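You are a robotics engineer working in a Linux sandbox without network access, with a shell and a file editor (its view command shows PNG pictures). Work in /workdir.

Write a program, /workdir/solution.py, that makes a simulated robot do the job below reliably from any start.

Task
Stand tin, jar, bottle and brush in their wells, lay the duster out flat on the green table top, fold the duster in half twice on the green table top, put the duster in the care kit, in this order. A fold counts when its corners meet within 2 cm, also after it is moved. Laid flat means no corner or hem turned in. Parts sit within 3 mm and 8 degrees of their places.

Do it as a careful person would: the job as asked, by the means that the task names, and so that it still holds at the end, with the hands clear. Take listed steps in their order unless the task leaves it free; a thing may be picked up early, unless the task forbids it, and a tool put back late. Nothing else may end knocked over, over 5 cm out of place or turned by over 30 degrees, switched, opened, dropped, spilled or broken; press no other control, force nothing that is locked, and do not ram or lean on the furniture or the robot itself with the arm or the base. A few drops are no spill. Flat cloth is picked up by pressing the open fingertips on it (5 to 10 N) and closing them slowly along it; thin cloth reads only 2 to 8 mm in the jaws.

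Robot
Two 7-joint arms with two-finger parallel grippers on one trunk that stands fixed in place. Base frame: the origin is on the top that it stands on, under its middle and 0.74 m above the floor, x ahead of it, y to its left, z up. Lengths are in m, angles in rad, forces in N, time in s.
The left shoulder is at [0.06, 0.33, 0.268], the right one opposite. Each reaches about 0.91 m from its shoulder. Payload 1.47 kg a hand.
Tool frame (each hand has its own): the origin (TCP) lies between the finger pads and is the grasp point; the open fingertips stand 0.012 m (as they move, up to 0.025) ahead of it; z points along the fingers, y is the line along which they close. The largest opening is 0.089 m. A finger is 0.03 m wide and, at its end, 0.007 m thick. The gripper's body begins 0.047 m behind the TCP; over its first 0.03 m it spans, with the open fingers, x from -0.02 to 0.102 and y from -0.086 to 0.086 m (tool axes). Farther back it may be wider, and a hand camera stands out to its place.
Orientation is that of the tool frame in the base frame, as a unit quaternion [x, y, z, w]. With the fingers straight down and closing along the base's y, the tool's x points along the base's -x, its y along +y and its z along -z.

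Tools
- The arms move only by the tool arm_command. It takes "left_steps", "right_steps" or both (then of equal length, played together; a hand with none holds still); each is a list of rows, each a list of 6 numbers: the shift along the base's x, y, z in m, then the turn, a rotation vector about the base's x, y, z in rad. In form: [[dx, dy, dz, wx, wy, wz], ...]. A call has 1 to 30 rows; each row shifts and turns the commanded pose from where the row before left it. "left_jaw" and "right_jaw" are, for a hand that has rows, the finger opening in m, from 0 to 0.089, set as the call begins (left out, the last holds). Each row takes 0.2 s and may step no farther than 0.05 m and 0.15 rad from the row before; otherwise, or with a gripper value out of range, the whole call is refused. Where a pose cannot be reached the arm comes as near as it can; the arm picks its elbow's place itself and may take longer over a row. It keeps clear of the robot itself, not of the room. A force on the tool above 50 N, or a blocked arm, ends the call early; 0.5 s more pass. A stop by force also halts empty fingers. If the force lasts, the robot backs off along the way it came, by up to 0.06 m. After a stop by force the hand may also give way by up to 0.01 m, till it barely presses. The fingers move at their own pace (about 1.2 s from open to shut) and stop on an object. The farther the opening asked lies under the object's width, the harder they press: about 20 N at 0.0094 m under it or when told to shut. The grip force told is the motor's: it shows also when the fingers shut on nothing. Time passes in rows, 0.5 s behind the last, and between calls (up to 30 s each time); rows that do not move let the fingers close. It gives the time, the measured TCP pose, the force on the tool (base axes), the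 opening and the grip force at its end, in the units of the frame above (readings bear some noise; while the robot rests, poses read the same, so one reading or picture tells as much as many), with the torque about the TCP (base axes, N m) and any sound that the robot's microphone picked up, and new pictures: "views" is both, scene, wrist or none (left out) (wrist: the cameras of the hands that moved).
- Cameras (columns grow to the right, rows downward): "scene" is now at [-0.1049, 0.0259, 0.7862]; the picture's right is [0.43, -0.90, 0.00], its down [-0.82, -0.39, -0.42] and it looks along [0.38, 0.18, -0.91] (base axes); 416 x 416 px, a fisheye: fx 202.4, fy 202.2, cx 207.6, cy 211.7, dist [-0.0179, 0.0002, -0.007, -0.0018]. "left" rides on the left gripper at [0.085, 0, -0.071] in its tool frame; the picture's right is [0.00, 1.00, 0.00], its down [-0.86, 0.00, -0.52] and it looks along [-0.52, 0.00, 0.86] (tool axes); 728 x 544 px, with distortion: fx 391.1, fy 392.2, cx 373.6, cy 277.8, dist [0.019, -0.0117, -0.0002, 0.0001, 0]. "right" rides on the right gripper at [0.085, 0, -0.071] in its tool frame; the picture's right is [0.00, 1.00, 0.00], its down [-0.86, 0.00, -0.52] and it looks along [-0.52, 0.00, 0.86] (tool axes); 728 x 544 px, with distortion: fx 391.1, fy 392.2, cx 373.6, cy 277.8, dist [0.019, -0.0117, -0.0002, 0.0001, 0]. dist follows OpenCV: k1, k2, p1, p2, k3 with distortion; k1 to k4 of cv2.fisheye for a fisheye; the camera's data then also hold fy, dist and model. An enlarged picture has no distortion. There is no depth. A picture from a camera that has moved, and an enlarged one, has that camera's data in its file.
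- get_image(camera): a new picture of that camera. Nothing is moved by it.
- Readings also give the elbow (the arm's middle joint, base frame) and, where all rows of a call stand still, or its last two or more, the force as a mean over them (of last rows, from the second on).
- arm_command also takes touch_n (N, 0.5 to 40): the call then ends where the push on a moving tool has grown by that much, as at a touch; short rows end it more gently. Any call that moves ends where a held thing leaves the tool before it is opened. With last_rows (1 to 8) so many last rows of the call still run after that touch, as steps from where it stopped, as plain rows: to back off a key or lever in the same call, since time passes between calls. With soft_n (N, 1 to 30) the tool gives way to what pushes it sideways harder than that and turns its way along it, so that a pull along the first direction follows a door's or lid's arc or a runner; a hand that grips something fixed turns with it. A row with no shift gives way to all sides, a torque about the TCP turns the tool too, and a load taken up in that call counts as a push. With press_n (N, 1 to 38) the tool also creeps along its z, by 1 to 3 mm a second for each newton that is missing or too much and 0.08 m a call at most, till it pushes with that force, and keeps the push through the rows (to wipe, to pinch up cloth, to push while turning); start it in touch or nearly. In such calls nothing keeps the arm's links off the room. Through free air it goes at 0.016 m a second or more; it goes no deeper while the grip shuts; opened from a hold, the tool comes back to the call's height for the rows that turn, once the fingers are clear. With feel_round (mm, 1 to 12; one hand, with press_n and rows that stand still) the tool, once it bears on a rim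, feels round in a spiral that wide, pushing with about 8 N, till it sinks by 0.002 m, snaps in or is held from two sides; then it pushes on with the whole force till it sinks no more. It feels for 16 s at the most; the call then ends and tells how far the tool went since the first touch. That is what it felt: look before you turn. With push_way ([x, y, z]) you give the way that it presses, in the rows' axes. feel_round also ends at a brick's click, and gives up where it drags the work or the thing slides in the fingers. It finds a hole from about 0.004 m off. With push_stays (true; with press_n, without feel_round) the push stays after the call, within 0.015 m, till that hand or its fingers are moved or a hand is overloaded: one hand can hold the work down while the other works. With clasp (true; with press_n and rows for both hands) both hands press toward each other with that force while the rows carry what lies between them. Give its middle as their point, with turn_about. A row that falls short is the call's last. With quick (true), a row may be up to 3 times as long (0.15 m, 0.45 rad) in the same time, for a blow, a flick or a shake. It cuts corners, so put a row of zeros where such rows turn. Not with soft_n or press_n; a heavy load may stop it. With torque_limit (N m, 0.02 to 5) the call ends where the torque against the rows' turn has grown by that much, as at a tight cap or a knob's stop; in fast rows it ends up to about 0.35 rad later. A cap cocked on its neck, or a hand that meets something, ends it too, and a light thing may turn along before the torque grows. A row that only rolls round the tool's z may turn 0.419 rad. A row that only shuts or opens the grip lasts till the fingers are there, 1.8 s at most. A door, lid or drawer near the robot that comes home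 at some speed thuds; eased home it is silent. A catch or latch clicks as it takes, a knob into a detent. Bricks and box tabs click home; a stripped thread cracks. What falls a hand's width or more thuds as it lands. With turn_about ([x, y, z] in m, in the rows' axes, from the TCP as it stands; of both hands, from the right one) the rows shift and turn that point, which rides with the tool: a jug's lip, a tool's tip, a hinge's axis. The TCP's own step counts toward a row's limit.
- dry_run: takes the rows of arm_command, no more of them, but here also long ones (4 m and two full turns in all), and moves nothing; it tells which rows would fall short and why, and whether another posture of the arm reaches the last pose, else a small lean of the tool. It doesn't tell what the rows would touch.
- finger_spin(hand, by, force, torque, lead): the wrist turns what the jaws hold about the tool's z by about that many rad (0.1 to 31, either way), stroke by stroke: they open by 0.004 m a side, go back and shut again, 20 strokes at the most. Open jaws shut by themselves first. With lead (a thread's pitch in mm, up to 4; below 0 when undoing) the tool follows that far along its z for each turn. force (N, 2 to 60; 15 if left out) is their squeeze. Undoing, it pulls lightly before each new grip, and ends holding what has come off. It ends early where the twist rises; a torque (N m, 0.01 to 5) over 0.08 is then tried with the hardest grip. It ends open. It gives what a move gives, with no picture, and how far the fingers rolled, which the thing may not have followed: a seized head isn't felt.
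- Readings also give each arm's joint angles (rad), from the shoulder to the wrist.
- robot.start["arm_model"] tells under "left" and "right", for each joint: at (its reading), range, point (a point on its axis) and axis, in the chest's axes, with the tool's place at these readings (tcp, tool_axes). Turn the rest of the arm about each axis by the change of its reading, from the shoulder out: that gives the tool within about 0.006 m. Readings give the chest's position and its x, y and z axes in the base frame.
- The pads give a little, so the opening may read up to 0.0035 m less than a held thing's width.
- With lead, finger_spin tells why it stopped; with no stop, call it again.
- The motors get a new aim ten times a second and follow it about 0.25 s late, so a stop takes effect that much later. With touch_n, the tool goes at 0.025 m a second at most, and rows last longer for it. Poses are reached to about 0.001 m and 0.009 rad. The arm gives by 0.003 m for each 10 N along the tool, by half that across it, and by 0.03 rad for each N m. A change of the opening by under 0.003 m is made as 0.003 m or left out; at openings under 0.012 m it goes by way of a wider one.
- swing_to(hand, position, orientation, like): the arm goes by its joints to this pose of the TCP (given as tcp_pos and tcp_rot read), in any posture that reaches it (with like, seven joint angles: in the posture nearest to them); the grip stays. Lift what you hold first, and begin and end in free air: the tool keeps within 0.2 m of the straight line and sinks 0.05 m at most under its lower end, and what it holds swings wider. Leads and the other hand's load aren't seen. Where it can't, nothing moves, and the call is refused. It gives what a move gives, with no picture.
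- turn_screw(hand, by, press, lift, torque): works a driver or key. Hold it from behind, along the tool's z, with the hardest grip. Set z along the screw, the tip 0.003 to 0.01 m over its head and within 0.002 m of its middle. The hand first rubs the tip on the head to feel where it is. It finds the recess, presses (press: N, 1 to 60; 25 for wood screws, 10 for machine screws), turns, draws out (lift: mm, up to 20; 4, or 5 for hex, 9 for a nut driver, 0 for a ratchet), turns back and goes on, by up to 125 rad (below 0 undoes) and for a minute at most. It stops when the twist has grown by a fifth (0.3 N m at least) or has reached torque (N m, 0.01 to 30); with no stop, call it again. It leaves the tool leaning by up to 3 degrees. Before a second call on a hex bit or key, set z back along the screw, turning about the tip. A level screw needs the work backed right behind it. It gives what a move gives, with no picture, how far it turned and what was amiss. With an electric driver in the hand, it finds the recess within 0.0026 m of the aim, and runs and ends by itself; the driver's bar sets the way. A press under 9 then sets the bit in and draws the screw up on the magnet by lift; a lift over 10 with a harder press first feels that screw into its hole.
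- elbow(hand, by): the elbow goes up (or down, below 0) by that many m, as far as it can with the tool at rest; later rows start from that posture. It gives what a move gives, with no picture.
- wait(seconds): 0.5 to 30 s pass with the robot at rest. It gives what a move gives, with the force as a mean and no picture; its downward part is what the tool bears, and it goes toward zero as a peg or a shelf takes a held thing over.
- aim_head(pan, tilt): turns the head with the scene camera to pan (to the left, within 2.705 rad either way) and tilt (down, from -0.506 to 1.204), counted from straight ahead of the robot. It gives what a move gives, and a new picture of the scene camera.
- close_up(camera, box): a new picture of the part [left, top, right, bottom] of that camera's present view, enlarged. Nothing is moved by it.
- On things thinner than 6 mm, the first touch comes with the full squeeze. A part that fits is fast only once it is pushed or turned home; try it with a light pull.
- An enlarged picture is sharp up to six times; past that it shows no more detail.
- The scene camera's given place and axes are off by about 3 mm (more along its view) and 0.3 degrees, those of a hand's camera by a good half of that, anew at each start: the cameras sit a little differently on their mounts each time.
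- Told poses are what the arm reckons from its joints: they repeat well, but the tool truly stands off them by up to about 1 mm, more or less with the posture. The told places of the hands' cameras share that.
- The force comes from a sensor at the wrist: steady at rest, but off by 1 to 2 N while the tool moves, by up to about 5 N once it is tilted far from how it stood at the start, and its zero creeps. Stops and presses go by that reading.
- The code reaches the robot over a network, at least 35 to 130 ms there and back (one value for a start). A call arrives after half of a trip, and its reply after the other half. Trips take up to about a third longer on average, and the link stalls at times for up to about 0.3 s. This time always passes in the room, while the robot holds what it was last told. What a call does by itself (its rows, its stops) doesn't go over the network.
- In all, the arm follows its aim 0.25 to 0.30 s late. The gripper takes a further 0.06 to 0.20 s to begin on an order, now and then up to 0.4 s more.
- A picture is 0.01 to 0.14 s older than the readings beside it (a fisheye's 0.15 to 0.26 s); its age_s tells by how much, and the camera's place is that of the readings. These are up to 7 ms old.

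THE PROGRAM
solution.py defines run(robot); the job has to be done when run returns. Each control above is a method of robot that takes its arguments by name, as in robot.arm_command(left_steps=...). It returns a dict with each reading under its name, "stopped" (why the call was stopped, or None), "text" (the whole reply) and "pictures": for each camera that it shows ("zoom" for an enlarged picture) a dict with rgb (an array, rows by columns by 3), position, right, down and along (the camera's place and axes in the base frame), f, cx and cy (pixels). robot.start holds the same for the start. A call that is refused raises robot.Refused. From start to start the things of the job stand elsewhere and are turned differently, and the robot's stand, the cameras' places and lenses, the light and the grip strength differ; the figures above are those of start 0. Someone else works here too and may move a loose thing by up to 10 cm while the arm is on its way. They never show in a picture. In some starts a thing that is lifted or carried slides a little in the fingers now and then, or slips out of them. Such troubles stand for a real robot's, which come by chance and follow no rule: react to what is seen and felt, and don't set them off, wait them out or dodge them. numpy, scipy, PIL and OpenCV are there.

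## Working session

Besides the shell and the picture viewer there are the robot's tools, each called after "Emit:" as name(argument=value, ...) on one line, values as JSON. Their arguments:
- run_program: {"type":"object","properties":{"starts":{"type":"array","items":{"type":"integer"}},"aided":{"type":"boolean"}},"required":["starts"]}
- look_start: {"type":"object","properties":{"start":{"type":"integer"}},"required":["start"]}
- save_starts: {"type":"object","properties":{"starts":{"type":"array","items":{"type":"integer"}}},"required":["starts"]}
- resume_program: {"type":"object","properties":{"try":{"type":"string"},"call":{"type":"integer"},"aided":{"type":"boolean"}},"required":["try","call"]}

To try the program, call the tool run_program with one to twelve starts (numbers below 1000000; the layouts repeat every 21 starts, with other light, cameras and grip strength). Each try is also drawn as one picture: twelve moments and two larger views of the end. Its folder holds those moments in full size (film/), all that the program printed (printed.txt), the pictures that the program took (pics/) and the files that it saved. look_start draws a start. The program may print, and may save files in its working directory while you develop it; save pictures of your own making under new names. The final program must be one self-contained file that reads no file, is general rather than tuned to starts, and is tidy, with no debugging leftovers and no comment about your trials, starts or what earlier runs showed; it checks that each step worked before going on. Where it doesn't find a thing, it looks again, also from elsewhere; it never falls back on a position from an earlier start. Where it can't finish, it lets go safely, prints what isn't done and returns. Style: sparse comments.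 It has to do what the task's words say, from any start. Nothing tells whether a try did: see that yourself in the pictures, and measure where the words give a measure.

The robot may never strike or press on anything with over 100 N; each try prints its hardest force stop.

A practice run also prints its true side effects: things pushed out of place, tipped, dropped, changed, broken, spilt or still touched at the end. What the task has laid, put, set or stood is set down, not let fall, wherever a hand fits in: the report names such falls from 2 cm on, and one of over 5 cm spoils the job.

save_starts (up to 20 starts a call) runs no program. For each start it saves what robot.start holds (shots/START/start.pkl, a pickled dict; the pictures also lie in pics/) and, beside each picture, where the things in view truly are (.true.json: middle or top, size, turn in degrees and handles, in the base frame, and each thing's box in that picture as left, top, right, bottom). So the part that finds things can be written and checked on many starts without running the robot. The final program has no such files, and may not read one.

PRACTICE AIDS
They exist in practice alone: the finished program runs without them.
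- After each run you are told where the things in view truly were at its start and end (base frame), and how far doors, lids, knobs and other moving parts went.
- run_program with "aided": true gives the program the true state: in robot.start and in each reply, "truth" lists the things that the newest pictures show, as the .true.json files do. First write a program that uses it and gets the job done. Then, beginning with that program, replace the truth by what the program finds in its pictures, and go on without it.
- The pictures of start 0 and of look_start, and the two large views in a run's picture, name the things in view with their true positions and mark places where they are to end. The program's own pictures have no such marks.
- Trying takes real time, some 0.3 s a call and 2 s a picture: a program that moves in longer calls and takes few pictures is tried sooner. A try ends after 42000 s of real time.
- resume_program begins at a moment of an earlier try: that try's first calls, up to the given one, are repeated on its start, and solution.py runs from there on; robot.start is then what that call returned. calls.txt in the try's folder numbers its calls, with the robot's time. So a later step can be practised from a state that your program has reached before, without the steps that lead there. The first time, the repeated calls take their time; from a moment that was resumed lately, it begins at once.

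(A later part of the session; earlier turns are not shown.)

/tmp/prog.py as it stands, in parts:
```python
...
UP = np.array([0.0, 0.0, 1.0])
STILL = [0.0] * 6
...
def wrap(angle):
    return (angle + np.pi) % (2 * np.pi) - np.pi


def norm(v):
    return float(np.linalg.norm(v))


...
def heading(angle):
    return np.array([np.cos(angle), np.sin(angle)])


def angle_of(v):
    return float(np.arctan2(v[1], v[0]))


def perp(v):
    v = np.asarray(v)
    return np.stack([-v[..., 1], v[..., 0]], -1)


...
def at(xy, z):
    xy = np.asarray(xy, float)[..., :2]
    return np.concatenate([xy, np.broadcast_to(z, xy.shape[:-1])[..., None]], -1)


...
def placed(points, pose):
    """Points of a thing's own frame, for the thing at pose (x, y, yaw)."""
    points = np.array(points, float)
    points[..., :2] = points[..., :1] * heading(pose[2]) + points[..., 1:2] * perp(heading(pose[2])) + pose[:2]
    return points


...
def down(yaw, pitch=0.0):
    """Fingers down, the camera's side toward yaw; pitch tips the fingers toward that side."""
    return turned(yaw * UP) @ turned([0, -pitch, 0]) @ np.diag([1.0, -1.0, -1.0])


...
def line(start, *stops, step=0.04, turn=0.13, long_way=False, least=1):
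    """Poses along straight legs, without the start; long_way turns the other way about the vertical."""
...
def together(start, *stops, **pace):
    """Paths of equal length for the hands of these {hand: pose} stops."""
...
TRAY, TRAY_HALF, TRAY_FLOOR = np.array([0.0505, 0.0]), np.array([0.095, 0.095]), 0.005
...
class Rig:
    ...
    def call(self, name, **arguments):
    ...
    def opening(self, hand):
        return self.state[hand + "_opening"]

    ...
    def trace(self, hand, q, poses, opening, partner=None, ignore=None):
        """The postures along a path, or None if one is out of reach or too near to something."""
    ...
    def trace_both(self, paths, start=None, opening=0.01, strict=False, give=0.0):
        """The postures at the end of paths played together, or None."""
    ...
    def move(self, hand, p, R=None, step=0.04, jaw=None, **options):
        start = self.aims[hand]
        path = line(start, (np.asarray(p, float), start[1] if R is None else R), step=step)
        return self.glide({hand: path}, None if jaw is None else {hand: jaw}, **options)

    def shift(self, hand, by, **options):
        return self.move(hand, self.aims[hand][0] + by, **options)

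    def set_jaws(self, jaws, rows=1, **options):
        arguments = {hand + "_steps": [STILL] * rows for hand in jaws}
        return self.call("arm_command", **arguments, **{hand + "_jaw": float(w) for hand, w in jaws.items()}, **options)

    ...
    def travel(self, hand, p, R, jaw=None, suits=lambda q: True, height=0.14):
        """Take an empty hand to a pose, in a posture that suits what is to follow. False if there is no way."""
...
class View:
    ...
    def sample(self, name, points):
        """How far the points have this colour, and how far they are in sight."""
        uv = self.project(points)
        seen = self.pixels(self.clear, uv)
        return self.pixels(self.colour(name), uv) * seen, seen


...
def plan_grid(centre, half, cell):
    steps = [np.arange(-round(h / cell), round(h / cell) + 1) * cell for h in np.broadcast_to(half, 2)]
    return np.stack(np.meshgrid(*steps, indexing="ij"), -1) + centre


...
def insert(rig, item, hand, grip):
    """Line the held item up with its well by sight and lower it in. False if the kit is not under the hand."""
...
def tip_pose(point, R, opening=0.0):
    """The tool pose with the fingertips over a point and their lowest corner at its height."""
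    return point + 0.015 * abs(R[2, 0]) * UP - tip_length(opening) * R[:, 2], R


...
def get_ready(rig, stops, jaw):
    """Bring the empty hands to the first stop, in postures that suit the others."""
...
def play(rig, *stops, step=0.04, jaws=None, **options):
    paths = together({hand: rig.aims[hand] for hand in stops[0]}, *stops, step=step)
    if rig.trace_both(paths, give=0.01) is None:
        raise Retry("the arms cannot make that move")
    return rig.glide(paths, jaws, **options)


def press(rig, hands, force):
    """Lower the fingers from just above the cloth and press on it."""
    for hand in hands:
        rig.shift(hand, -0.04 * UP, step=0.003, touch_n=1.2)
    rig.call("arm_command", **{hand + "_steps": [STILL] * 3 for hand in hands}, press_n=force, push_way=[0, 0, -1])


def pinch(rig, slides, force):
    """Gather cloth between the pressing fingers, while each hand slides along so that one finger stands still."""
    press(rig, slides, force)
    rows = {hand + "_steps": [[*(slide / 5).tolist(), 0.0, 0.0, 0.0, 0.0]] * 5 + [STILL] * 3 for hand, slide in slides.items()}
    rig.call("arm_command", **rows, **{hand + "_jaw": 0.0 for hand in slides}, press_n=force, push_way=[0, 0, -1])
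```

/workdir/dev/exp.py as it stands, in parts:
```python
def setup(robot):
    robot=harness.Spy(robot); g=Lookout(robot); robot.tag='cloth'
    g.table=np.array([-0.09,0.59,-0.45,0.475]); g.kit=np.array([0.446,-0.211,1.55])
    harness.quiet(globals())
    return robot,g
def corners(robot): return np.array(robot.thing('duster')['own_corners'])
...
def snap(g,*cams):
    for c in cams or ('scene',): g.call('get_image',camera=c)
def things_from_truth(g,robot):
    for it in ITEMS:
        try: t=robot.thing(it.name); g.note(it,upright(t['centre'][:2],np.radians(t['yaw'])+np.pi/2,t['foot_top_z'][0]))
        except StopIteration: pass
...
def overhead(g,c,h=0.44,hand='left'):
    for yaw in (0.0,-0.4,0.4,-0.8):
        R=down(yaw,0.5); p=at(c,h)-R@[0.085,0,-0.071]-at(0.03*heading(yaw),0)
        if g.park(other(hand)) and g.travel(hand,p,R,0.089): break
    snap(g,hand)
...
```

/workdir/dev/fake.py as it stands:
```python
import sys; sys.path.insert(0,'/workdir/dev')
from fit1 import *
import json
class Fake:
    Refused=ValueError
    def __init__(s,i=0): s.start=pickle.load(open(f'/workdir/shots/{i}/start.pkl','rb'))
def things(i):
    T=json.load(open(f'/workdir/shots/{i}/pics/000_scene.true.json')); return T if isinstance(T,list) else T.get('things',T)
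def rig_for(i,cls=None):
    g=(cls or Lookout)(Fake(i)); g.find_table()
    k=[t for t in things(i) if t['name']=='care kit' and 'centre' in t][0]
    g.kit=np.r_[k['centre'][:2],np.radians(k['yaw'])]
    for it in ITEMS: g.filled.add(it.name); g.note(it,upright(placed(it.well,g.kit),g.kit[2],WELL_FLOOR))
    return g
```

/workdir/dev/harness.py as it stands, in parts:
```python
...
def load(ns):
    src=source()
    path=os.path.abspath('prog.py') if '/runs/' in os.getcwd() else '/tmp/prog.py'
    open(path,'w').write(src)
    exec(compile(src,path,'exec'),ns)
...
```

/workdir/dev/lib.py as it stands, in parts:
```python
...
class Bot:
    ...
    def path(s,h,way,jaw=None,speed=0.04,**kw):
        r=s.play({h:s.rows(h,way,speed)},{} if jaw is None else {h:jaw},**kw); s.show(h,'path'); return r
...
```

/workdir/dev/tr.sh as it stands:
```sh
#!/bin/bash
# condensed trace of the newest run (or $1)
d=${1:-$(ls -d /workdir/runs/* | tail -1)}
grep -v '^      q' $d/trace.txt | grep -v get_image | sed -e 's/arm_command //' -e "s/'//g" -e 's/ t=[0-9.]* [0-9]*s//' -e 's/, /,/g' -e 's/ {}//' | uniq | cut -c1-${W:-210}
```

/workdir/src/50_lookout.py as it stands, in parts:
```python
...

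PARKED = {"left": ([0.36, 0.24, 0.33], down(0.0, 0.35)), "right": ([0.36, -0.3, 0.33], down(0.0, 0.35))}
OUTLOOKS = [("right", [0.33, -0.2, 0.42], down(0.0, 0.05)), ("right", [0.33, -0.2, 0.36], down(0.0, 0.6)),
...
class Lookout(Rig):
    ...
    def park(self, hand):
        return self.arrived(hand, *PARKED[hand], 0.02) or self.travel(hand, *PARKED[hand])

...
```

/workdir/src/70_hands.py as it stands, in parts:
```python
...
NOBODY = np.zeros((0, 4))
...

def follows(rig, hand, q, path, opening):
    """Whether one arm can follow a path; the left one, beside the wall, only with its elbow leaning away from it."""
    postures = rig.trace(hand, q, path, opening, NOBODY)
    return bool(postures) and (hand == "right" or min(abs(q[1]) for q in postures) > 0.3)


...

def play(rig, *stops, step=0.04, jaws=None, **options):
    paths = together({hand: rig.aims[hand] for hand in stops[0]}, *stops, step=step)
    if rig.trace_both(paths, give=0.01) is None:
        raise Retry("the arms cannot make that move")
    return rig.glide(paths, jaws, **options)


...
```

View /workdir/viz/m.png

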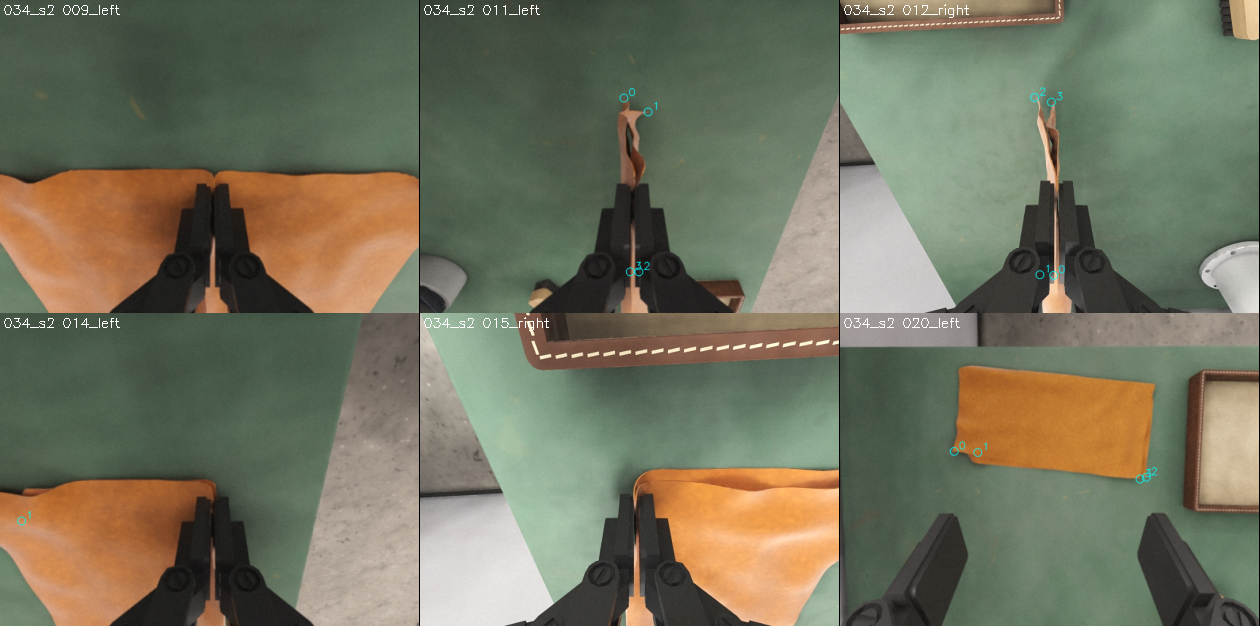

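```bash
cd /workdir && tail -1 runs/034_start2/calls.txt; cat > solution.py <<'E'
import sys; sys.path.insert(0,'/workdir/dev')
import harness; harness.load(globals()); exec(open('/workdir/dev/exp.py').read())
def run(robot):
    robot,g=setup(robot); things_from_truth(g,robot)
    view=g.view(g.state,'left'); grid=plan_grid([0.45,0.15],0.25,0.001); m=view.sample('orange',at(grid,0.003))[0]>0.5
    (cx,cy),(w,h),ang=cv2.minAreaRect(np.float32(grid[m])); c=np.array([cx,cy]); u=heading(np.radians(ang)+(np.pi/2 if h>w else 0)); u*=np.sign(u[1])
    print(c,w,h,u); jaw=0.04; H=['left']
    R={'left':down(angle_of(u)-np.pi/2)}
    def stop(t,z,w=0): return {h:tip_pose(at(c+u*t,z),R[h],w) for h in H}
    S=[stop(0,0.05,jaw),stop(0,0.013,jaw),stop(0,0.155),stop(-0.03,0.155),stop(0.01,0.11),stop(0.12,0.008),stop(0.135,0.008),stop(0.15,0.012),stop(0.16,0.08)]
    if not get_ready(g,S,jaw): raise RuntimeError('not ready')
    play(g,S[1]); pinch(g,{h:np.zeros(2) for h in H},6); snap(g,'left')
    play(g,S[2],S[3],step=0.02); snap(g,'left','scene')
    play(g,*S[4:7],step=0.02); snap(g,'left')
    g.set_jaws({h:0.03 for h in H})
    play(g,*S[7:],step=0.02)
    overhead(g,[0.45,0.2],0.3)
E
```

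```text
178 280.0 s get_image
```

Emit:
resume_program(try="034_start2", call=178, aided=true)

```text
start 2: the program ran to its end; ended at 306 s after 16 calls; force stops 0; side effects: none; picture: runs/035_start2/film.png
truly, at the start (base frame, m): care kit middle [0.446, -0.211, 0.015], turned 89.0 degrees; horsehair brush middle [0.196, -0.072, 0.018], turned -155.0 degrees; balm tin middle [0.058, -0.196, 0.014], turned 173.0 degrees; wax jar middle [0.232, -0.367, 0.021], turned 79.0 degrees; lotion bottle middle [0.296, -0.381, 0.042], turned 95.0 degrees; duster middle [0.375, 0.19, 0.02], its own corners [[0.407, 0.06, 0.001], [0.388, 0.19, 0.001], [0.276, 0.295, 0.001], [0.43, 0.174, 0.021]], 20% lying open; green table top top [0.25, 0.012, 0.0], turned 0.0 degrees; care kit top [0.447, -0.161, 0.005], turned 89.0 degrees
truly, at the end (base frame, m): care kit middle [0.446, -0.211, 0.015], turned 89.0 degrees; horsehair brush middle [0.196, -0.072, 0.018], turned -155.0 degrees; balm tin middle [0.058, -0.196, 0.014], turned 173.0 degrees; wax jar middle [0.232, -0.367, 0.021], turned 79.0 degrees; lotion bottle middle [0.296, -0.381, 0.042], turned 95.0 degrees; duster middle [0.499, 0.208, 0.008], its own corners [[0.417, 0.198, 0.001], [0.517, 0.213, 0.002], [0.518, 0.067, 0.001], [0.41, 0.168, 0.006]], 32% lying open; green table top top [0.25, 0.012, 0.0], turned 0.0 degrees; care kit top [0.447, -0.161, 0.005], turned 89.0 degrees
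```

```bash
cd /workdir && bash dev/tr.sh | grep -E 'cloth|##|jaw'; python3 dev/cshow.py 3 420 runs/035_start2/rec/*.png
```

```text
## [0.4836 0.1508] 0.305236279964447 0.14864440262317657 [0.1037 0.9946]
[2] {left_jaw: 0.04} L n=3 p=[0.4834,0.151,0.0738] F=[-0.4,0.2,-0.1] o=0.04/0.0
[6] {left_jaw: 0.0,press_n: 6,push_way: [0,0,-1]} L n=8 p=[0.4849,0.1508,0.026] F=[-0.5,0.1,6.2] o=0.0024/2.4
      cloth [[0.44,0.287,0.011],[0.437,0.263,0.001],[0.402,0.008,0.001],[0.405,0.027,0.007]] open 0.45 top 0.023
      cloth [[0.415,0.154,0.024],[0.512,0.2,0.001],[0.49,0.039,0.001],[0.413,0.104,0.02]] open 0.2 top 0.166
      cloth [[0.415,0.155,0.024],[0.512,0.2,0.001],[0.49,0.039,0.001],[0.412,0.113,0.019]] open 0.2 top 0.166
      cloth [[0.417,0.198,0.001],[0.517,0.213,0.001],[0.519,0.068,0.001],[0.41,0.167,0.006]] open 0.31 top 0.043
[13] {left_jaw: 0.03} L n=1 p=[0.4963,0.2855,0.0304] F=[-0.3,0.0,-0.1] o=0.03/0.0
[15] {left_jaw: 0.089} L n=6 p=[0.3788,0.2006,0.1968] F=[-0.3,-0.6,-0.1] o=0.0888/0.0
      cloth [[0.417,0.198,0.001],[0.517,0.213,0.002],[0.518,0.067,0.001],[0.41,0.168,0.006]] open 0.32 top 0.043
```

View /workdir/viz/m.png

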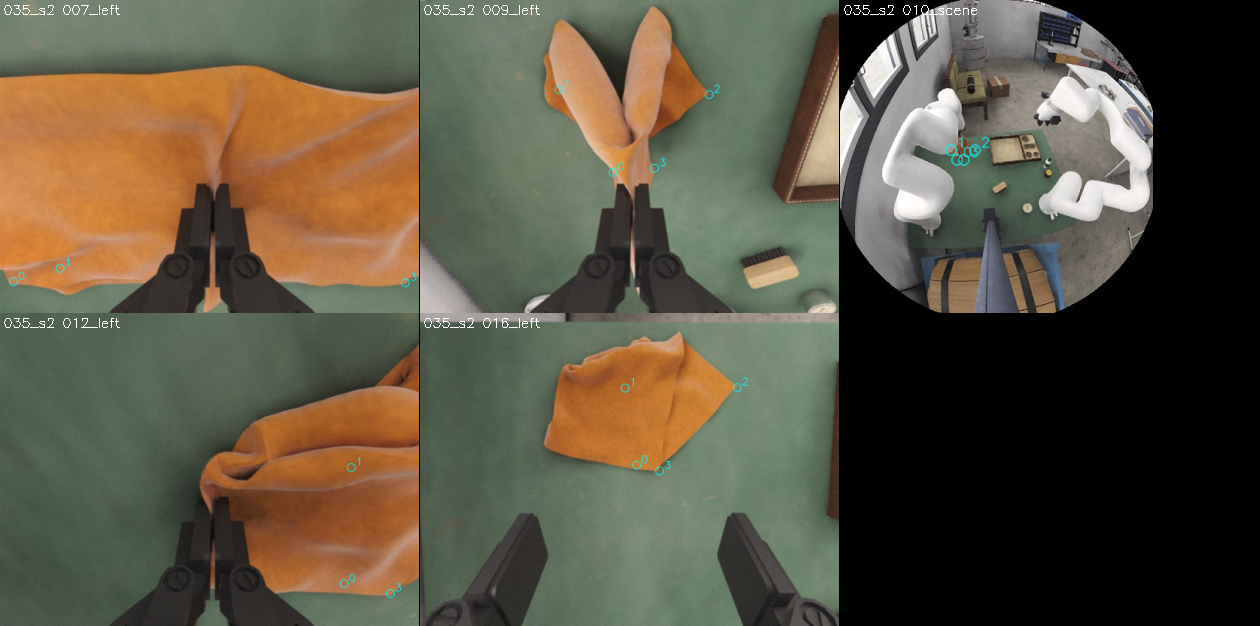

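```bash
cd /workdir && cat > solution.py <<'E'
import sys; sys.path.insert(0,'/workdir/dev')
import harness; harness.load(globals()); exec(open('/workdir/dev/exp.py').read())
def run(robot):
    robot,g=setup(robot); things_from_truth(g,robot)
    c=np.array([0.4836,0.1508]); u=np.array([0.1037,0.9946]); v=-perp(u); h='left'; R=down(angle_of(v))
    for jaw,force,a,b in ((0.04,10,-0.05,0),(0.06,6,-0.05,0.05),(0.06,10,-0.05,-0.05),(0.085,6,-0.05,0.0),(0.04,6,0.06,0.0),(0.04,6,-0.065,-0.0),(0.04,3,-0.05,0.06),(0.04,16,-0.05,-0.06)):
        p=c+a*v+b*u
        g.travel(h,*tip_pose(at(p,0.04),R,jaw),jaw); g.move(h,*tip_pose(at(p,0.013),R,jaw)); snap(g,'scene'); C0=corners(robot)
        pinch(g,{h:np.zeros(2)},force); snap(g,'left'); C1=corners(robot); o=g.opening(h); ff=g.state['left_finger_force']
        g.set_jaws({h:jaw},5,press_n=3); g.shift(h,0.04*UP)
        print(jaw,force,a,b,'open',o,ff,'top',((C0-C1)[0,:2]@u).round(3),((C1-C0)[3,:2]@u).round(3),'bottom',((C0-C1)[1,:2]@u).round(3),((C1-C0)[2,:2]@u).round(3))
    overhead(g,[0.45,0.2],0.3)
E
```

```text
(no output)
```

Emit:
resume_program(try="034_start2", call=178, aided=true)

```text
start 2: the program ran to its end; ended at 403 s after 75 calls; force stops 0; side effects: none; picture: runs/036_start2/film.png
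truly, at the start (base frame, m): care kit middle [0.446, -0.211, 0.015], turned 89.0 degrees; horsehair brush middle [0.196, -0.072, 0.018], turned -155.0 degrees; balm tin middle [0.058, -0.196, 0.014], turned 173.0 degrees; wax jar middle [0.232, -0.367, 0.021], turned 79.0 degrees; lotion bottle middle [0.296, -0.381, 0.042], turned 95.0 degrees; duster middle [0.375, 0.19, 0.02], its own corners [[0.407, 0.06, 0.001], [0.388, 0.19, 0.001], [0.276, 0.295, 0.001], [0.43, 0.174, 0.021]], 20% lying open; green table top top [0.25, 0.012, 0.0], turned 0.0 degrees; care kit top [0.447, -0.161, 0.005], turned 89.0 degrees
truly, at the end (base frame, m): care kit middle [0.446, -0.211, 0.015], turned 89.0 degrees; horsehair brush middle [0.196, -0.072, 0.018], turned -155.0 degrees; balm tin middle [0.058, -0.196, 0.014], turned 173.0 degrees; wax jar middle [0.232, -0.367, 0.021], turned 79.0 degrees; lotion bottle middle [0.296, -0.381, 0.042], turned 95.0 degrees; duster middle [0.471, 0.156, 0.005], its own corners [[0.402, 0.27, 0.004], [0.424, 0.253, 0.001], [0.381, 0.047, 0.003], [0.384, 0.064, 0.007]], 43% lying open; green table top top [0.25, 0.012, 0.0], turned 0.0 degrees; care kit top [0.447, -0.161, 0.005], turned 89.0 degrees
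```

```bash
cd /workdir && bash dev/tr.sh | grep -E '##'; python3 dev/cshow.py 3 400 runs/036_start2/rec/*left.png
```

```text
## 0.04 10 -0.05 0 open 0.002 9.2 top 0.018 0.02 bottom 0.005 0.008
## 0.06 6 -0.05 0.05 open 0.0032 6.8 top 0.033 0.017 bottom 0.017 0.017
## 0.06 10 -0.05 -0.05 open 0.01 21.2 top 0.009 0.027 bottom 0.005 0.028
## 0.085 6 -0.05 0.0 open 0.0036 5.9 top 0.041 0.039 bottom 0.04 0.039
## 0.04 6 0.06 0.0 open 0.0032 5.4 top 0.01 0.004 bottom 0.001 0.003
## 0.04 6 -0.065 -0.0 open 0.008 17.0 top 0.018 0.018 bottom 0.008 0.016
## 0.04 3 -0.05 0.06 open 0.0028 24.0 top 0.026 -0.004 bottom 0.014 -0.004
## 0.04 16 -0.05 -0.06 open 0.0032 3.0 top -0.001 0.018 bottom 0.0 0.013
```

View /workdir/viz/m.png

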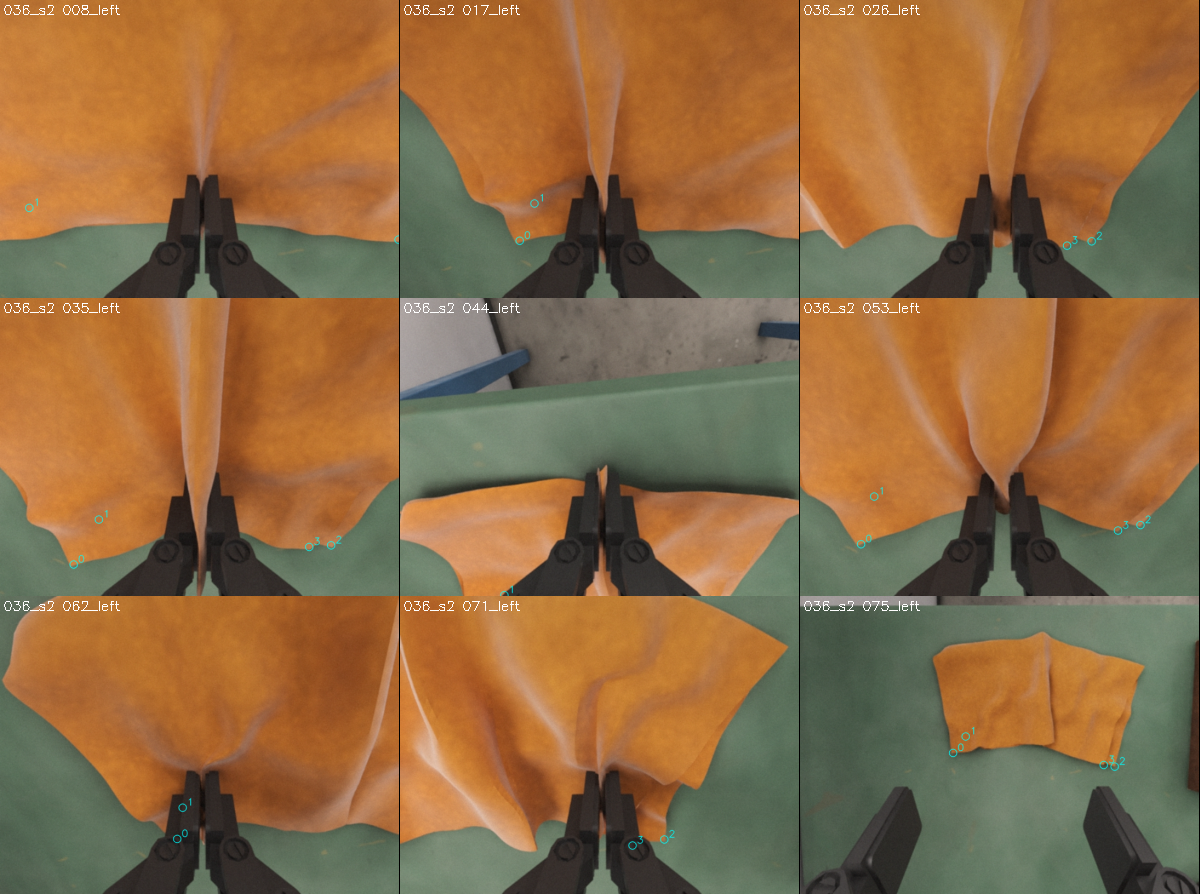

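```bash
cd /workdir && cat > solution.py <<'E'
import sys; sys.path.insert(0,'/workdir/dev')
import harness; harness.load(globals()); exec(open('/workdir/dev/exp.py').read())
def run(robot):
    robot,g=setup(robot); things_from_truth(g,robot)
    c=np.array([0.4836,0.1508]); u=np.array([0.1037,0.9946]); v=-perp(u); c=c-0.01*v; jaw=0.085; H=['left']
    R={'left':down(angle_of(u)-np.pi/2)}
    def stop(t,z,w=0): return {h:tip_pose(at(c+u*t,z),R[h],w) for h in H}
    S=[stop(0,0.05,jaw),stop(0,0.013,jaw),stop(0,0.135),stop(-0.03,0.135),stop(0.01,0.09),stop(0.10,0.008),stop(0.115,0.008),stop(0.155,0.025),stop(0.16,0.08)]
    if not get_ready(g,S,jaw): raise RuntimeError('not ready')
    play(g,S[1]); pinch(g,{h:np.zeros(2) for h in H},6); snap(g,'left')
    play(g,S[2],S[3],step=0.02); snap(g,'left','right')
    play(g,*S[4:7],step=0.02); snap(g,'left')
    g.set_jaws({h:0.03 for h in H})
    play(g,*S[7:],step=0.02)
    overhead(g,[0.45,0.2],0.3)
E
```

```text
(no output)
```

Emit:
resume_program(try="034_start2", call=178, aided=true)

```text
start 2: the program ran to its end; ended at 307 s after 16 calls; force stops 0; side effects: none; picture: runs/037_start2/film.png
truly, at the start (base frame, m): care kit middle [0.446, -0.211, 0.015], turned 89.0 degrees; horsehair brush middle [0.196, -0.072, 0.018], turned -155.0 degrees; balm tin middle [0.058, -0.196, 0.014], turned 173.0 degrees; wax jar middle [0.232, -0.367, 0.021], turned 79.0 degrees; lotion bottle middle [0.296, -0.381, 0.042], turned 95.0 degrees; duster middle [0.375, 0.19, 0.02], its own corners [[0.407, 0.06, 0.001], [0.388, 0.19, 0.001], [0.276, 0.295, 0.001], [0.43, 0.174, 0.021]], 20% lying open; green table top top [0.25, 0.012, 0.0], turned 0.0 degrees; care kit top [0.447, -0.161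, 0.005], turned 89.0 degrees
truly, at the end (base frame, m): care kit middle [0.446, -0.211, 0.015], turned 89.0 degrees; horsehair brush middle [0.196, -0.072, 0.018], turned -155.0 degrees; balm tin middle [0.058, -0.196, 0.014], turned 173.0 degrees; wax jar middle [0.232, -0.367, 0.021], turned 79.0 degrees; lotion bottle middle [0.296, -0.381, 0.042], turned 95.0 degrees; duster middle [0.488, 0.227, 0.004], its own corners [[0.414, 0.173, 0.001], [0.445, 0.191, 0.003], [0.409, 0.16, 0.001], [0.411, 0.175, 0.006]], 26% lying open; green table top top [0.25, 0.012, 0.0], turned 0.0 degrees; care kit top [0.447, -0.161, 0.005], turned 89.0 degrees
```

```bash
cd /workdir && bash dev/tr.sh | grep -E 'cloth|##|jaw'; python3 dev/cshow.py 3 420 runs/037_start2/rec/*.png
```

```text
[2] {left_jaw: 0.085} L n=3 p=[0.4736,0.1511,0.0634] F=[-0.4,0.1,-0.4] o=0.0848/0.0
[6] {left_jaw: 0.0,press_n: 6,push_way: [0,0,-1]} L n=8 p=[0.4747,0.15,0.0264] F=[-0.6,-0.9,5.8] o=0.0028/10.1
      cloth [[0.437,0.271,0.009],[0.436,0.239,0.001],[0.402,0.038,0.001],[0.403,0.054,0.006]] open 0.38 top 0.035
      cloth [[0.414,0.15,0.019],[0.423,0.128,0.029],[0.406,0.122,0.013],[0.407,0.119,0.029]] open 0.07 top 0.163
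      cloth [[0.415,0.156,0.02],[0.423,0.133,0.029],[0.406,0.128,0.012],[0.408,0.123,0.029]] open 0.08 top 0.164
      cloth [[0.414,0.173,0.001],[0.445,0.191,0.005],[0.408,0.16,0.001],[0.411,0.174,0.007]] open 0.22 top 0.041
[13] {left_jaw: 0.03} L n=1 p=[0.4857,0.2663,0.0338] F=[-0.2,-0.1,-0.1] o=0.03/0.0
[15] {left_jaw: 0.089} L n=6 p=[0.3791,0.2005,0.1965] F=[-0.3,-0.9,0.1] o=0.0888/0.1
      cloth [[0.414,0.173,0.001],[0.445,0.191,0.003],[0.409,0.16,0.001],[0.411,0.175,0.006]] open 0.26 top 0.024
```

View /workdir/viz/m.png

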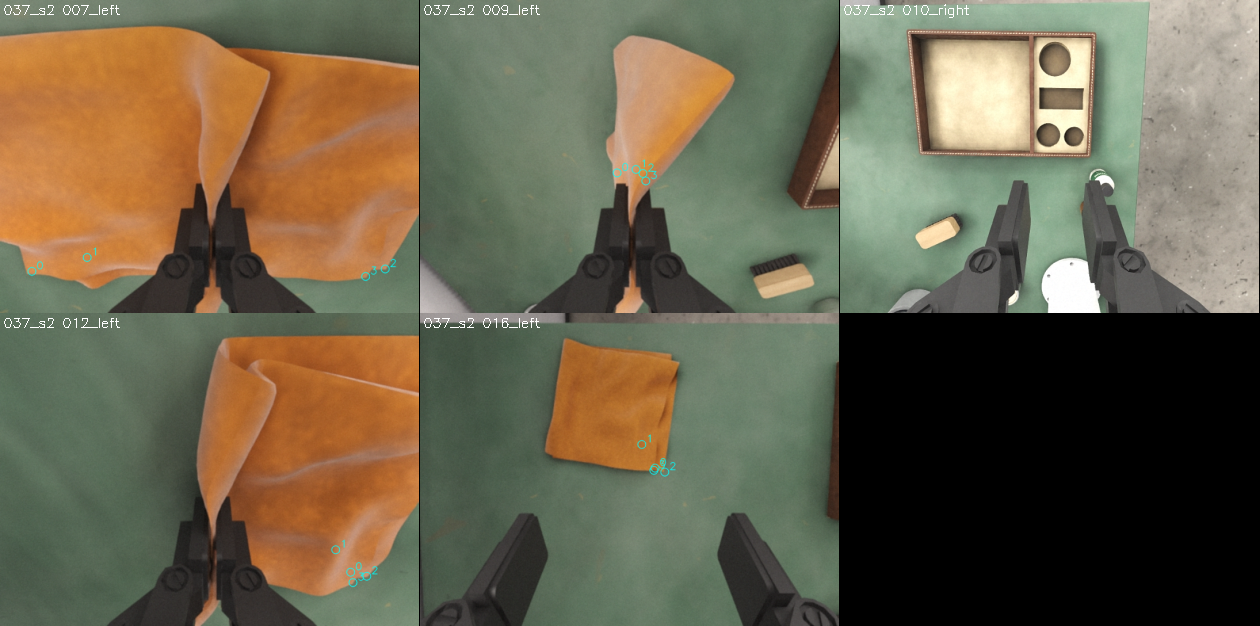

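```bash
cd /workdir && tail -1 runs/037_start2/calls.txt; cat > solution.py <<'E'
import sys; sys.path.insert(0,'/workdir/dev')
import harness; harness.load(globals()); exec(open('/workdir/dev/exp.py').read())
MODE=1
def run(robot):
    robot,g=setup(robot); things_from_truth(g,robot)
    view=g.view(g.state,'left'); grid=plan_grid([0.45,0.2],0.25,0.001); m=view.sample('orange',at(grid,0.005))[0]>0.5
    P=grid[m]; (cx,cy),(w,h),ang=cv2.minAreaRect(np.float32(P)); c=np.array([cx,cy]); u=heading(wrap(4*np.radians(ang))/4+np.pi/2); v=-perp(u)
    spine=np.percentile((P-c)[np.abs((P-c)@v)<0.03]@u,99.7); print(c,w,h,u,spine); H=['left']
    if MODE==1:
        jaw=0.06; p=c+u*(spine-0.008-jaw/2); R=down(angle_of(v)); hang=0.145-0.008-jaw
    else:
        jaw=0.05; p=c+u*(spine-0.008); R=down(angle_of(u)-np.pi*0); hang=0.125
    def stop(t,z,w=0): return {h:tip_pose(at(p+u*t,z),R,w) for h in H}
    b=-0.06-hang
    S=[stop(0,0.05,jaw),stop(0,0.016,jaw),stop(0,hang+0.04),stop(b-0.03,hang+0.04),stop(b+0.01,hang-0.015),stop(b+hang,0.01),stop(b+hang+0.01,0.01),stop(b+hang+0.01,0.08)]
    if not get_ready(g,S,jaw): raise RuntimeError('not ready')
    play(g,S[1]); pinch(g,{h:np.zeros(2) for h in H},6); snap(g,'left')
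    play(g,S[2],S[3],step=0.02); snap(g,'left')
    play(g,*S[4:7],step=0.02); snap(g,'left')
    g.set_jaws({h:0.085 for h in H}); snap(g,'left')
    play(g,*S[7:],step=0.02)
    overhead(g,[0.45,0.18],0.3)
E
```

```text
194 306.6 s get_image
```

Emit:
resume_program(try="037_start2", call=194, aided=true)

```text
start 2: the program ran to its end; ended at 330 s after 15 calls; force stops 0; side effects: none; picture: runs/038_start2/film.png
truly, at the start (base frame, m): care kit middle [0.446, -0.211, 0.015], turned 89.0 degrees; horsehair brush middle [0.196, -0.072, 0.018], turned -155.0 degrees; balm tin middle [0.058, -0.196, 0.014], turned 173.0 degrees; wax jar middle [0.232, -0.367, 0.021], turned 79.0 degrees; lotion bottle middle [0.296, -0.381, 0.042], turned 95.0 degrees; duster middle [0.375, 0.19, 0.02], its own corners [[0.407, 0.06, 0.001], [0.388, 0.19, 0.001], [0.276, 0.295, 0.001], [0.43, 0.174, 0.021]], 20% lying open; green table top top [0.25, 0.012, 0.0], turned 0.0 degrees; care kit top [0.447, -0.161, 0.005], turned 89.0 degrees
truly, at the end (base frame, m): care kit middle [0.446, -0.211, 0.015], turned 89.0 degrees; horsehair brush middle [0.196, -0.072, 0.018], turned -155.0 degrees; balm tin middle [0.058, -0.196, 0.014], turned 173.0 degrees; wax jar middle [0.232, -0.367, 0.021], turned 79.0 degrees; lotion bottle middle [0.296, -0.381, 0.042], turned 95.0 degrees; duster middle [0.484, 0.192, 0.008], its own corners [[0.41, 0.142, 0.001], [0.434, 0.164, 0.013], [0.413, 0.129, 0.002], [0.414, 0.145, 0.018]], 21% lying open; green table top top [0.25, 0.012, 0.0], turned 0.0 degrees; care kit top [0.447, -0.161, 0.005], turned 89.0 degrees
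```

```bash
cd /workdir && sed -i 's/^MODE=1/MODE=2/' solution.py
```

```text
(no output)
```

Emit:
resume_program(try="037_start2", call=194, aided=true)

```text
start 2: the program ran to its end; ended at 339 s after 17 calls; force stops 0; side effects: none; picture: runs/039_start2/film.png
truly, at the start (base frame, m): care kit middle [0.446, -0.211, 0.015], turned 89.0 degrees; horsehair brush middle [0.196, -0.072, 0.018], turned -155.0 degrees; balm tin middle [0.058, -0.196, 0.014], turned 173.0 degrees; wax jar middle [0.232, -0.367, 0.021], turned 79.0 degrees; lotion bottle middle [0.296, -0.381, 0.042], turned 95.0 degrees; duster middle [0.375, 0.19, 0.02], its own corners [[0.407, 0.06, 0.001], [0.388, 0.19, 0.001], [0.276, 0.295, 0.001], [0.43, 0.174, 0.021]], 20% lying open; green table top top [0.25, 0.012, 0.0], turned 0.0 degrees; care kit top [0.447, -0.161, 0.005], turned 89.0 degrees
truly, at the end (base frame, m): care kit middle [0.446, -0.211, 0.015], turned 89.0 degrees; horsehair brush middle [0.196, -0.072, 0.018], turned -155.0 degrees; balm tin middle [0.058, -0.196, 0.014], turned 173.0 degrees; wax jar middle [0.232, -0.367, 0.021], turned 79.0 degrees; lotion bottle middle [0.296, -0.381, 0.042], turned 95.0 degrees; duster middle [0.495, 0.167, 0.015], its own corners [[0.446, 0.192, 0.001], [0.489, 0.159, 0.006], [0.438, 0.087, 0.001], [0.412, 0.158, 0.001]], 23% lying open; green table top top [0.25, 0.012, 0.0], turned 0.0 degrees; care kit top [0.447, -0.161, 0.005], turned 89.0 degrees
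```

```bash
cd /workdir && for r in 038 039; do bash dev/tr.sh runs/${r}_start2 | grep -E 'cloth|##|jaw: 0.0,'; done; python3 dev/cshow.py 5 300 runs/03[89]_start2/rec/*.png
```

```text
## [0.4919 0.2287] 0.1544787436723709 0.15193691849708557 [0.1479 0.989 ] 0.07380011648888138
[5] {left_jaw: 0.0,press_n: 6,push_way: [0,0,-1]} L n=8 p=[0.4984,0.2646,0.0275] F=[-1.0,-0.1,6.6] o=0.01/22.7
      cloth [[0.426,0.187,0.001],[0.455,0.209,0.002],[0.422,0.177,0.001],[0.422,0.193,0.006]] open 0.2 top 0.032
      cloth [[0.415,0.108,0.01],[0.434,0.095,0.037],[0.408,0.088,0.014],[0.406,0.081,0.035]] open 0.08 top 0.142
      cloth [[0.41,0.142,0.001],[0.434,0.164,0.013],[0.413,0.129,0.002],[0.415,0.145,0.018]] open 0.19 top 0.038
      cloth [[0.41,0.142,0.001],[0.434,0.164,0.013],[0.413,0.129,0.002],[0.414,0.145,0.018]] open 0.21 top 0.033
      cloth [[0.41,0.142,0.001],[0.434,0.164,0.013],[0.413,0.129,0.002],[0.414,0.145,0.018]] open 0.21 top 0.033
## [0.4921 0.2286] 0.15442731976509094 0.1518375277519226 [0.1455 0.9894] 0.07374823725697943
[5] {left_jaw: 0.0,press_n: 6,push_way: [0,0,-1]} L n=8 p=[0.503,0.2931,0.0282] F=[0.0,-0.2,6.2] o=0.0024/6.0
      cloth [[0.406,0.182,0.001],[0.438,0.197,0.002],[0.4,0.171,0.001],[0.406,0.193,0.011]] open 0.24 top 0.025
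      cloth [[0.433,0.153,0.021],[0.478,0.137,0.004],[0.423,0.102,0.001],[0.401,0.066,0.063]] open 0.16 top 0.176
      cloth [[0.443,0.192,0.001],[0.489,0.159,0.004],[0.441,0.086,0.001],[0.412,0.154,0.001]] open 0.22 top 0.051
      cloth [[0.446,0.193,0.001],[0.489,0.159,0.006],[0.438,0.087,0.001],[0.412,0.158,0.001]] open 0.23 top 0.047
      cloth [[0.446,0.192,0.001],[0.489,0.159,0.006],[0.438,0.087,0.001],[0.412,0.158,0.001]] open 0.23 top 0.047
```

View /workdir/viz/m.png

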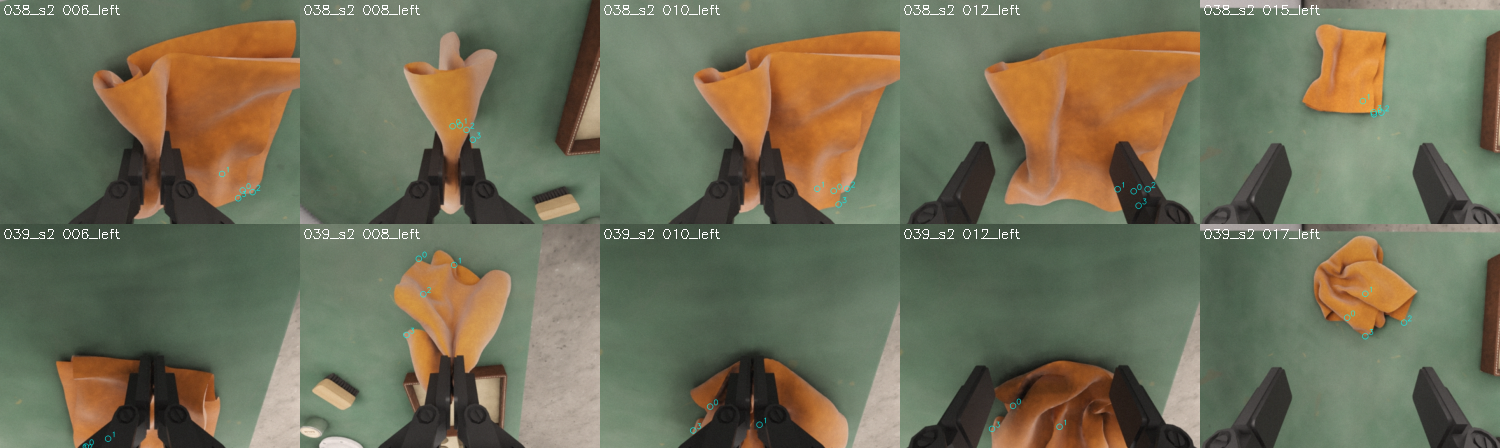

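```bash
cd /workdir && cat > solution.py <<'E'
import sys; sys.path.insert(0,'/workdir/dev')
import harness; harness.load(globals()); exec(open('/workdir/dev/exp.py').read())
def run(robot):
    robot,g=setup(robot); things_from_truth(g,robot); g.kit=np.array([0.446,-0.211,np.radians(89)])
    c=np.array([0.4919,0.2287]); u=np.array([0.1479,0.989]); v=-perp(u); spine=0.0738; h='left'
    jaw=0.06; p=c+u*(spine-0.008-jaw/2)-0.01*v; R=down(angle_of(v))
    k=placed(TRAY,g.kit); d=heading(g.kit[2]); K=down(g.kit[2]-np.pi/2); k=k+0.01*perp(d)
    def src(z,w=0): return {h:tip_pose(at(p,z),R,w)}
    def dst(t,z): return {h:tip_pose(at(k+d*t,z),K)}
    S=[src(0.05,jaw),src(0.016,jaw),src(0.14),dst(-0.05,0.14),dst(-0.05,0.098),dst(-0.01,0.065),dst(0.045,0.018),dst(0.064,0.018)]
    if not get_ready(g,S,jaw): raise RuntimeError('not ready')
    play(g,S[1]); pinch(g,{h:np.zeros(2)},6)
    play(g,S[2],S[3],step=0.03); snap(g,'left')
    play(g,*S[4:],step=0.02); snap(g,'left')
    press(g,[h],3); snap(g,'left')
    g.call('arm_command',left_steps=[[*(-d*0.005),0,0,0,0]]*5+[STILL]*2,left_jaw=0.06,press_n=3,push_way=[0,0,-1]); snap(g,'left')
    g.shift(h,0.12*UP); snap(g,'left')
    overhead(g,k,0.3,'right')
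E
```

```text
(no output)
```

Emit:
resume_program(try="037_start2", call=194, aided=true)

```text
start 2: the program crashed; ended at 307 s after 0 calls; force stops 0; side effects: none; picture: runs/040_start2/film.png
truly, at the start (base frame, m): care kit middle [0.446, -0.211, 0.015], turned 89.0 degrees; horsehair brush middle [0.196, -0.072, 0.018], turned -155.0 degrees; balm tin middle [0.058, -0.196, 0.014], turned 173.0 degrees; wax jar middle [0.232, -0.367, 0.021], turned 79.0 degrees; lotion bottle middle [0.296, -0.381, 0.042], turned 95.0 degrees; duster middle [0.375, 0.19, 0.02], its own corners [[0.407, 0.06, 0.001], [0.388, 0.19, 0.001], [0.276, 0.295, 0.001], [0.43, 0.174, 0.021]], 20% lying open; green table top top [0.25, 0.012, 0.0], turned 0.0 degrees; care kit top [0.447, -0.161, 0.005], turned 89.0 degrees
truly, at the end (base frame, m): care kit middle [0.446, -0.211, 0.015], turned 89.0 degrees; horsehair brush middle [0.196, -0.072, 0.018], turned -155.0 degrees; balm tin middle [0.058, -0.196, 0.014], turned 173.0 degrees; wax jar middle [0.232, -0.367, 0.021], turned 79.0 degrees; lotion bottle middle [0.296, -0.381, 0.042], turned 95.0 degrees; duster middle [0.488, 0.227, 0.004], its own corners [[0.414, 0.173, 0.001], [0.445, 0.191, 0.003], [0.409, 0.16, 0.001], [0.411, 0.175, 0.006]], 26% lying open; green table top top [0.25, 0.012, 0.0], turned 0.0 degrees; care kit top [0.447, -0.161, 0.005], turned 89.0 degrees
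Traceback (most recent call last):
  File "solution.py", line 11, in run
    if not get_ready(g,S,jaw): raise RuntimeError('not ready')
                               ^^^^^^^^^^^^^^^^^^^^^^^^^^^^^^^
RuntimeError: not ready
```

```bash
cd /workdir && bash dev/tr.sh | grep -E 'cloth|##|jaw'; python3 dev/cshow.py 3 400 runs/040_start2/rec/*.png
```

```text
grep: /workdir/runs/040_start2/trace.txt: No such file or directory
Traceback (most recent call last):
  File "/workdir/dev/cshow.py", line 20, in <module>
    fs=sys.argv[3:]; montage([marked(f) for f in fs],[short(f) for f in fs],int(sys.argv[1]),int(sys.argv[2]))
                              ~~~~~~^^^
  File "/workdir/dev/cshow.py", line 5, in marked
    p,st,tag=harness.rec(f); v=View(p); im=p['rgb'][...,::-1].copy()
             ~~~~~~~~~~~^^^
  File "/workdir/dev/harness.py", line 44, in rec
    p,st,tag=pickle.load(open(fn[:-4]+'.pkl','rb')); p['rgb']=np.ascontiguousarray(cv2.imread(fn[:-4]+'.png')[...,::-1]); return p,st,tag
                         ~~~~^^^^^^^^^^^^^^^^^^^^^
FileNotFoundError: [Errno 2] No such file or directory: 'runs/040_start2/rec/*.pkl'
```

```bash
cd /workdir && python3 - <<'E'
s=open('src/70_hands.py').read()
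i=s.index('def follows('); j=s.index('def play(')
s=s[:i]+'''def follows(rig, hand, q, stops, jaw):
    """Whether one arm can go down with open fingers to the second stop, and on with shut ones."""
    poses = [stop[hand] for stop in stops]
    postures = rig.trace(hand, q, line(*poses[:2]), jaw, NOBODY) and rig.trace(hand, q, line(*poses), 0.01, NOBODY)
    # With the upper arm upright, the left elbow could swing out to the wall.
    return bool(postures) and (hand == "right" or min(abs(q[1]) for q in postures) > 0.3)


def agree(rig, stops, jaw, postures=None):
    return all(rig.trace_both(together(*part), postures, opening, strict=postures is not None)
               for part, opening in ((stops[:2], jaw), (stops, 0.01)))


def rehearse(rig, stops, jaw):
    """Postures at the first of these {hand: pose} stops from which the hands can play them all, or None."""
    options = []
    for hand, pose in stops[0].items():
        options.append([(hand, q) for q in rig.postures(hand, *pose, jaw, NOBODY) if follows(rig, hand, q, stops, jaw)])
        if not options[-1]:
            return None
    choices = map(dict, itertools.product(*options))
    return next((choice for choice in choices if len(choice) == 1 or agree(rig, stops, jaw, choice)), None)


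def get_ready(rig, stops, jaw):
    """Bring the empty hands to the first stop, in postures that suit the others."""
    postures = rehearse(rig, stops, jaw)
    if postures is None:
        return False

    def bring(hand, exact):
        def suits(q):
            elbow, planned = (rig.arms[hand].fk(v)[2][3] for v in (q, postures[hand]))
            return (not exact or norm(elbow - planned) < 0.03) and follows(rig, hand, q, stops, jaw)

        return rig.travel(hand, *stops[0][hand], jaw, suits)

    for exact, aside in itertools.product((False, True), (False, True)):
        for hand in HANDS:
            if aside or hand not in postures:
                rig.park(hand)
        there = {hand: bring(hand, exact) for hand in postures}
        if all(there[hand] or bring(hand, exact) for hand in postures) and agree(rig, stops, jaw):
            return True
    return False


'''+s[j:]
open('src/70_hands.py','w').write(s)
s=open('src/50_lookout.py').read()
s=s.replace('"right": ([0.36, -0.3, 0.33], down(0.0, 0.35))','"right": ([0.36, -0.42, 0.33], down(0.0, 0.35))')
open('src/50_lookout.py','w').write(s)
E
cat > /tmp/m.py <<'E'
import sys,time; sys.path.insert(0,'dev')
from fake import *
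g=rig_for(2); g.things={}
c=np.array([0.4919,0.2287]); u=np.array([0.1479,0.989]); v=-perp(u); spine=0.0738; h='left'
jaw=0.06; p=c+u*(spine-0.008-jaw/2)-0.01*v; R=down(angle_of(v))
k=placed(TRAY,g.kit); d=heading(g.kit[2]); K=down(g.kit[2]-np.pi/2); k=k+0.01*perp(d)
def src(z,w=0): return {h:tip_pose(at(p,z),R,w)}
def dst(t,z): return {h:tip_pose(at(k+d*t,z),K)}
S=[src(0.05,jaw),src(0.016,jaw),src(0.14),dst(-0.05,0.14),dst(-0.05,0.098),dst(-0.01,0.065),dst(0.045,0.018),dst(0.064,0.018)]
for n in range(3,9): print(n,rehearse(g,S[:n],jaw))
print([q for q in g.postures('right',*PARKED['right'],0.089,NOBODY)])
E
python3 /tmp/m.py
```

```text
3 {'left': array([ 1.5161,  0.7995, -1.4288,  2.2974,  1.002 ,  1.0017, -0.7015])}
4 {'left': array([ 1.5161,  0.7995, -1.4288,  2.2974,  1.002 ,  1.0017, -0.7015])}
5 {'left': array([ 1.5161,  0.7995, -1.4288,  2.2974,  1.002 ,  1.0017, -0.7015])}
6 {'left': array([ 1.5161,  0.7995, -1.4288,  2.2974,  1.002 ,  1.0017, -0.7015])}
7 {'left': array([ 1.5161,  0.7995, -1.4288,  2.2974,  1.002 ,  1.0017, -0.7015])}
8 {'left': array([ 1.5161,  0.7995, -1.4288,  2.2974,  1.002 ,  1.0017, -0.7015])}
[array([-0.3778, -0.8595,  0.0007,  2.5416,  0.1403,  1.1359, -0.4157]), array([-0.0347, -0.8906, -0.2319,  2.5423, -0.118 ,  1.1331, -0.1821]), array([-0.7254, -0.8871,  0.2302,  2.5272,  0.3853,  1.2026, -0.6398]), array([ 0.2936, -0.979 , -0.4342,  2.5282, -0.3747,  1.1983,  0.0525]), array([-1.0684, -0.9748,  0.4255,  2.5021,  0.6095,  1.3336, -0.851 ])]
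```

```bash
cd /workdir && sed -i 's/\[0.36, -0.42, 0.33\]/[0.33, -0.385, 0.33]/' src/50_lookout.py
```

```text
(no output)
```

Emit:
resume_program(try="037_start2", call=194, aided=true)

```text
start 2: the program ran to its end; ended at 338 s after 20 calls; force stops 0; side effects: none; picture: runs/041_start2/film.png
truly, at the start (base frame, m): care kit middle [0.446, -0.211, 0.015], turned 89.0 degrees; horsehair brush middle [0.196, -0.072, 0.018], turned -155.0 degrees; balm tin middle [0.058, -0.196, 0.014], turned 173.0 degrees; wax jar middle [0.232, -0.367, 0.021], turned 79.0 degrees; lotion bottle middle [0.296, -0.381, 0.042], turned 95.0 degrees; duster middle [0.375, 0.19, 0.02], its own corners [[0.407, 0.06, 0.001], [0.388, 0.19, 0.001], [0.276, 0.295, 0.001], [0.43, 0.174, 0.021]], 20% lying open; green table top top [0.25, 0.012, 0.0], turned 0.0 degrees; care kit top [0.447, -0.161, 0.005], turned 89.0 degrees
truly, at the end (base frame, m): care kit middle [0.446, -0.211, 0.015], turned 89.0 degrees; horsehair brush middle [0.196, -0.072, 0.018], turned -155.0 degrees; balm tin middle [0.058, -0.196, 0.014], turned 173.0 degrees; wax jar middle [0.232, -0.367, 0.021], turned 79.0 degrees; lotion bottle middle [0.296, -0.381, 0.042], turned 95.0 degrees; duster middle [0.445, -0.15, 0.015], its own corners [[0.396, -0.14, 0.006], [0.385, -0.197, 0.017], [0.366, -0.203, 0.02], [0.368, -0.199, 0.022]], 20% lying open; green table top top [0.25, 0.012, 0.0], turned 0.0 degrees; care kit top [0.447, -0.161, 0.005], turned 89.0 degrees
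```

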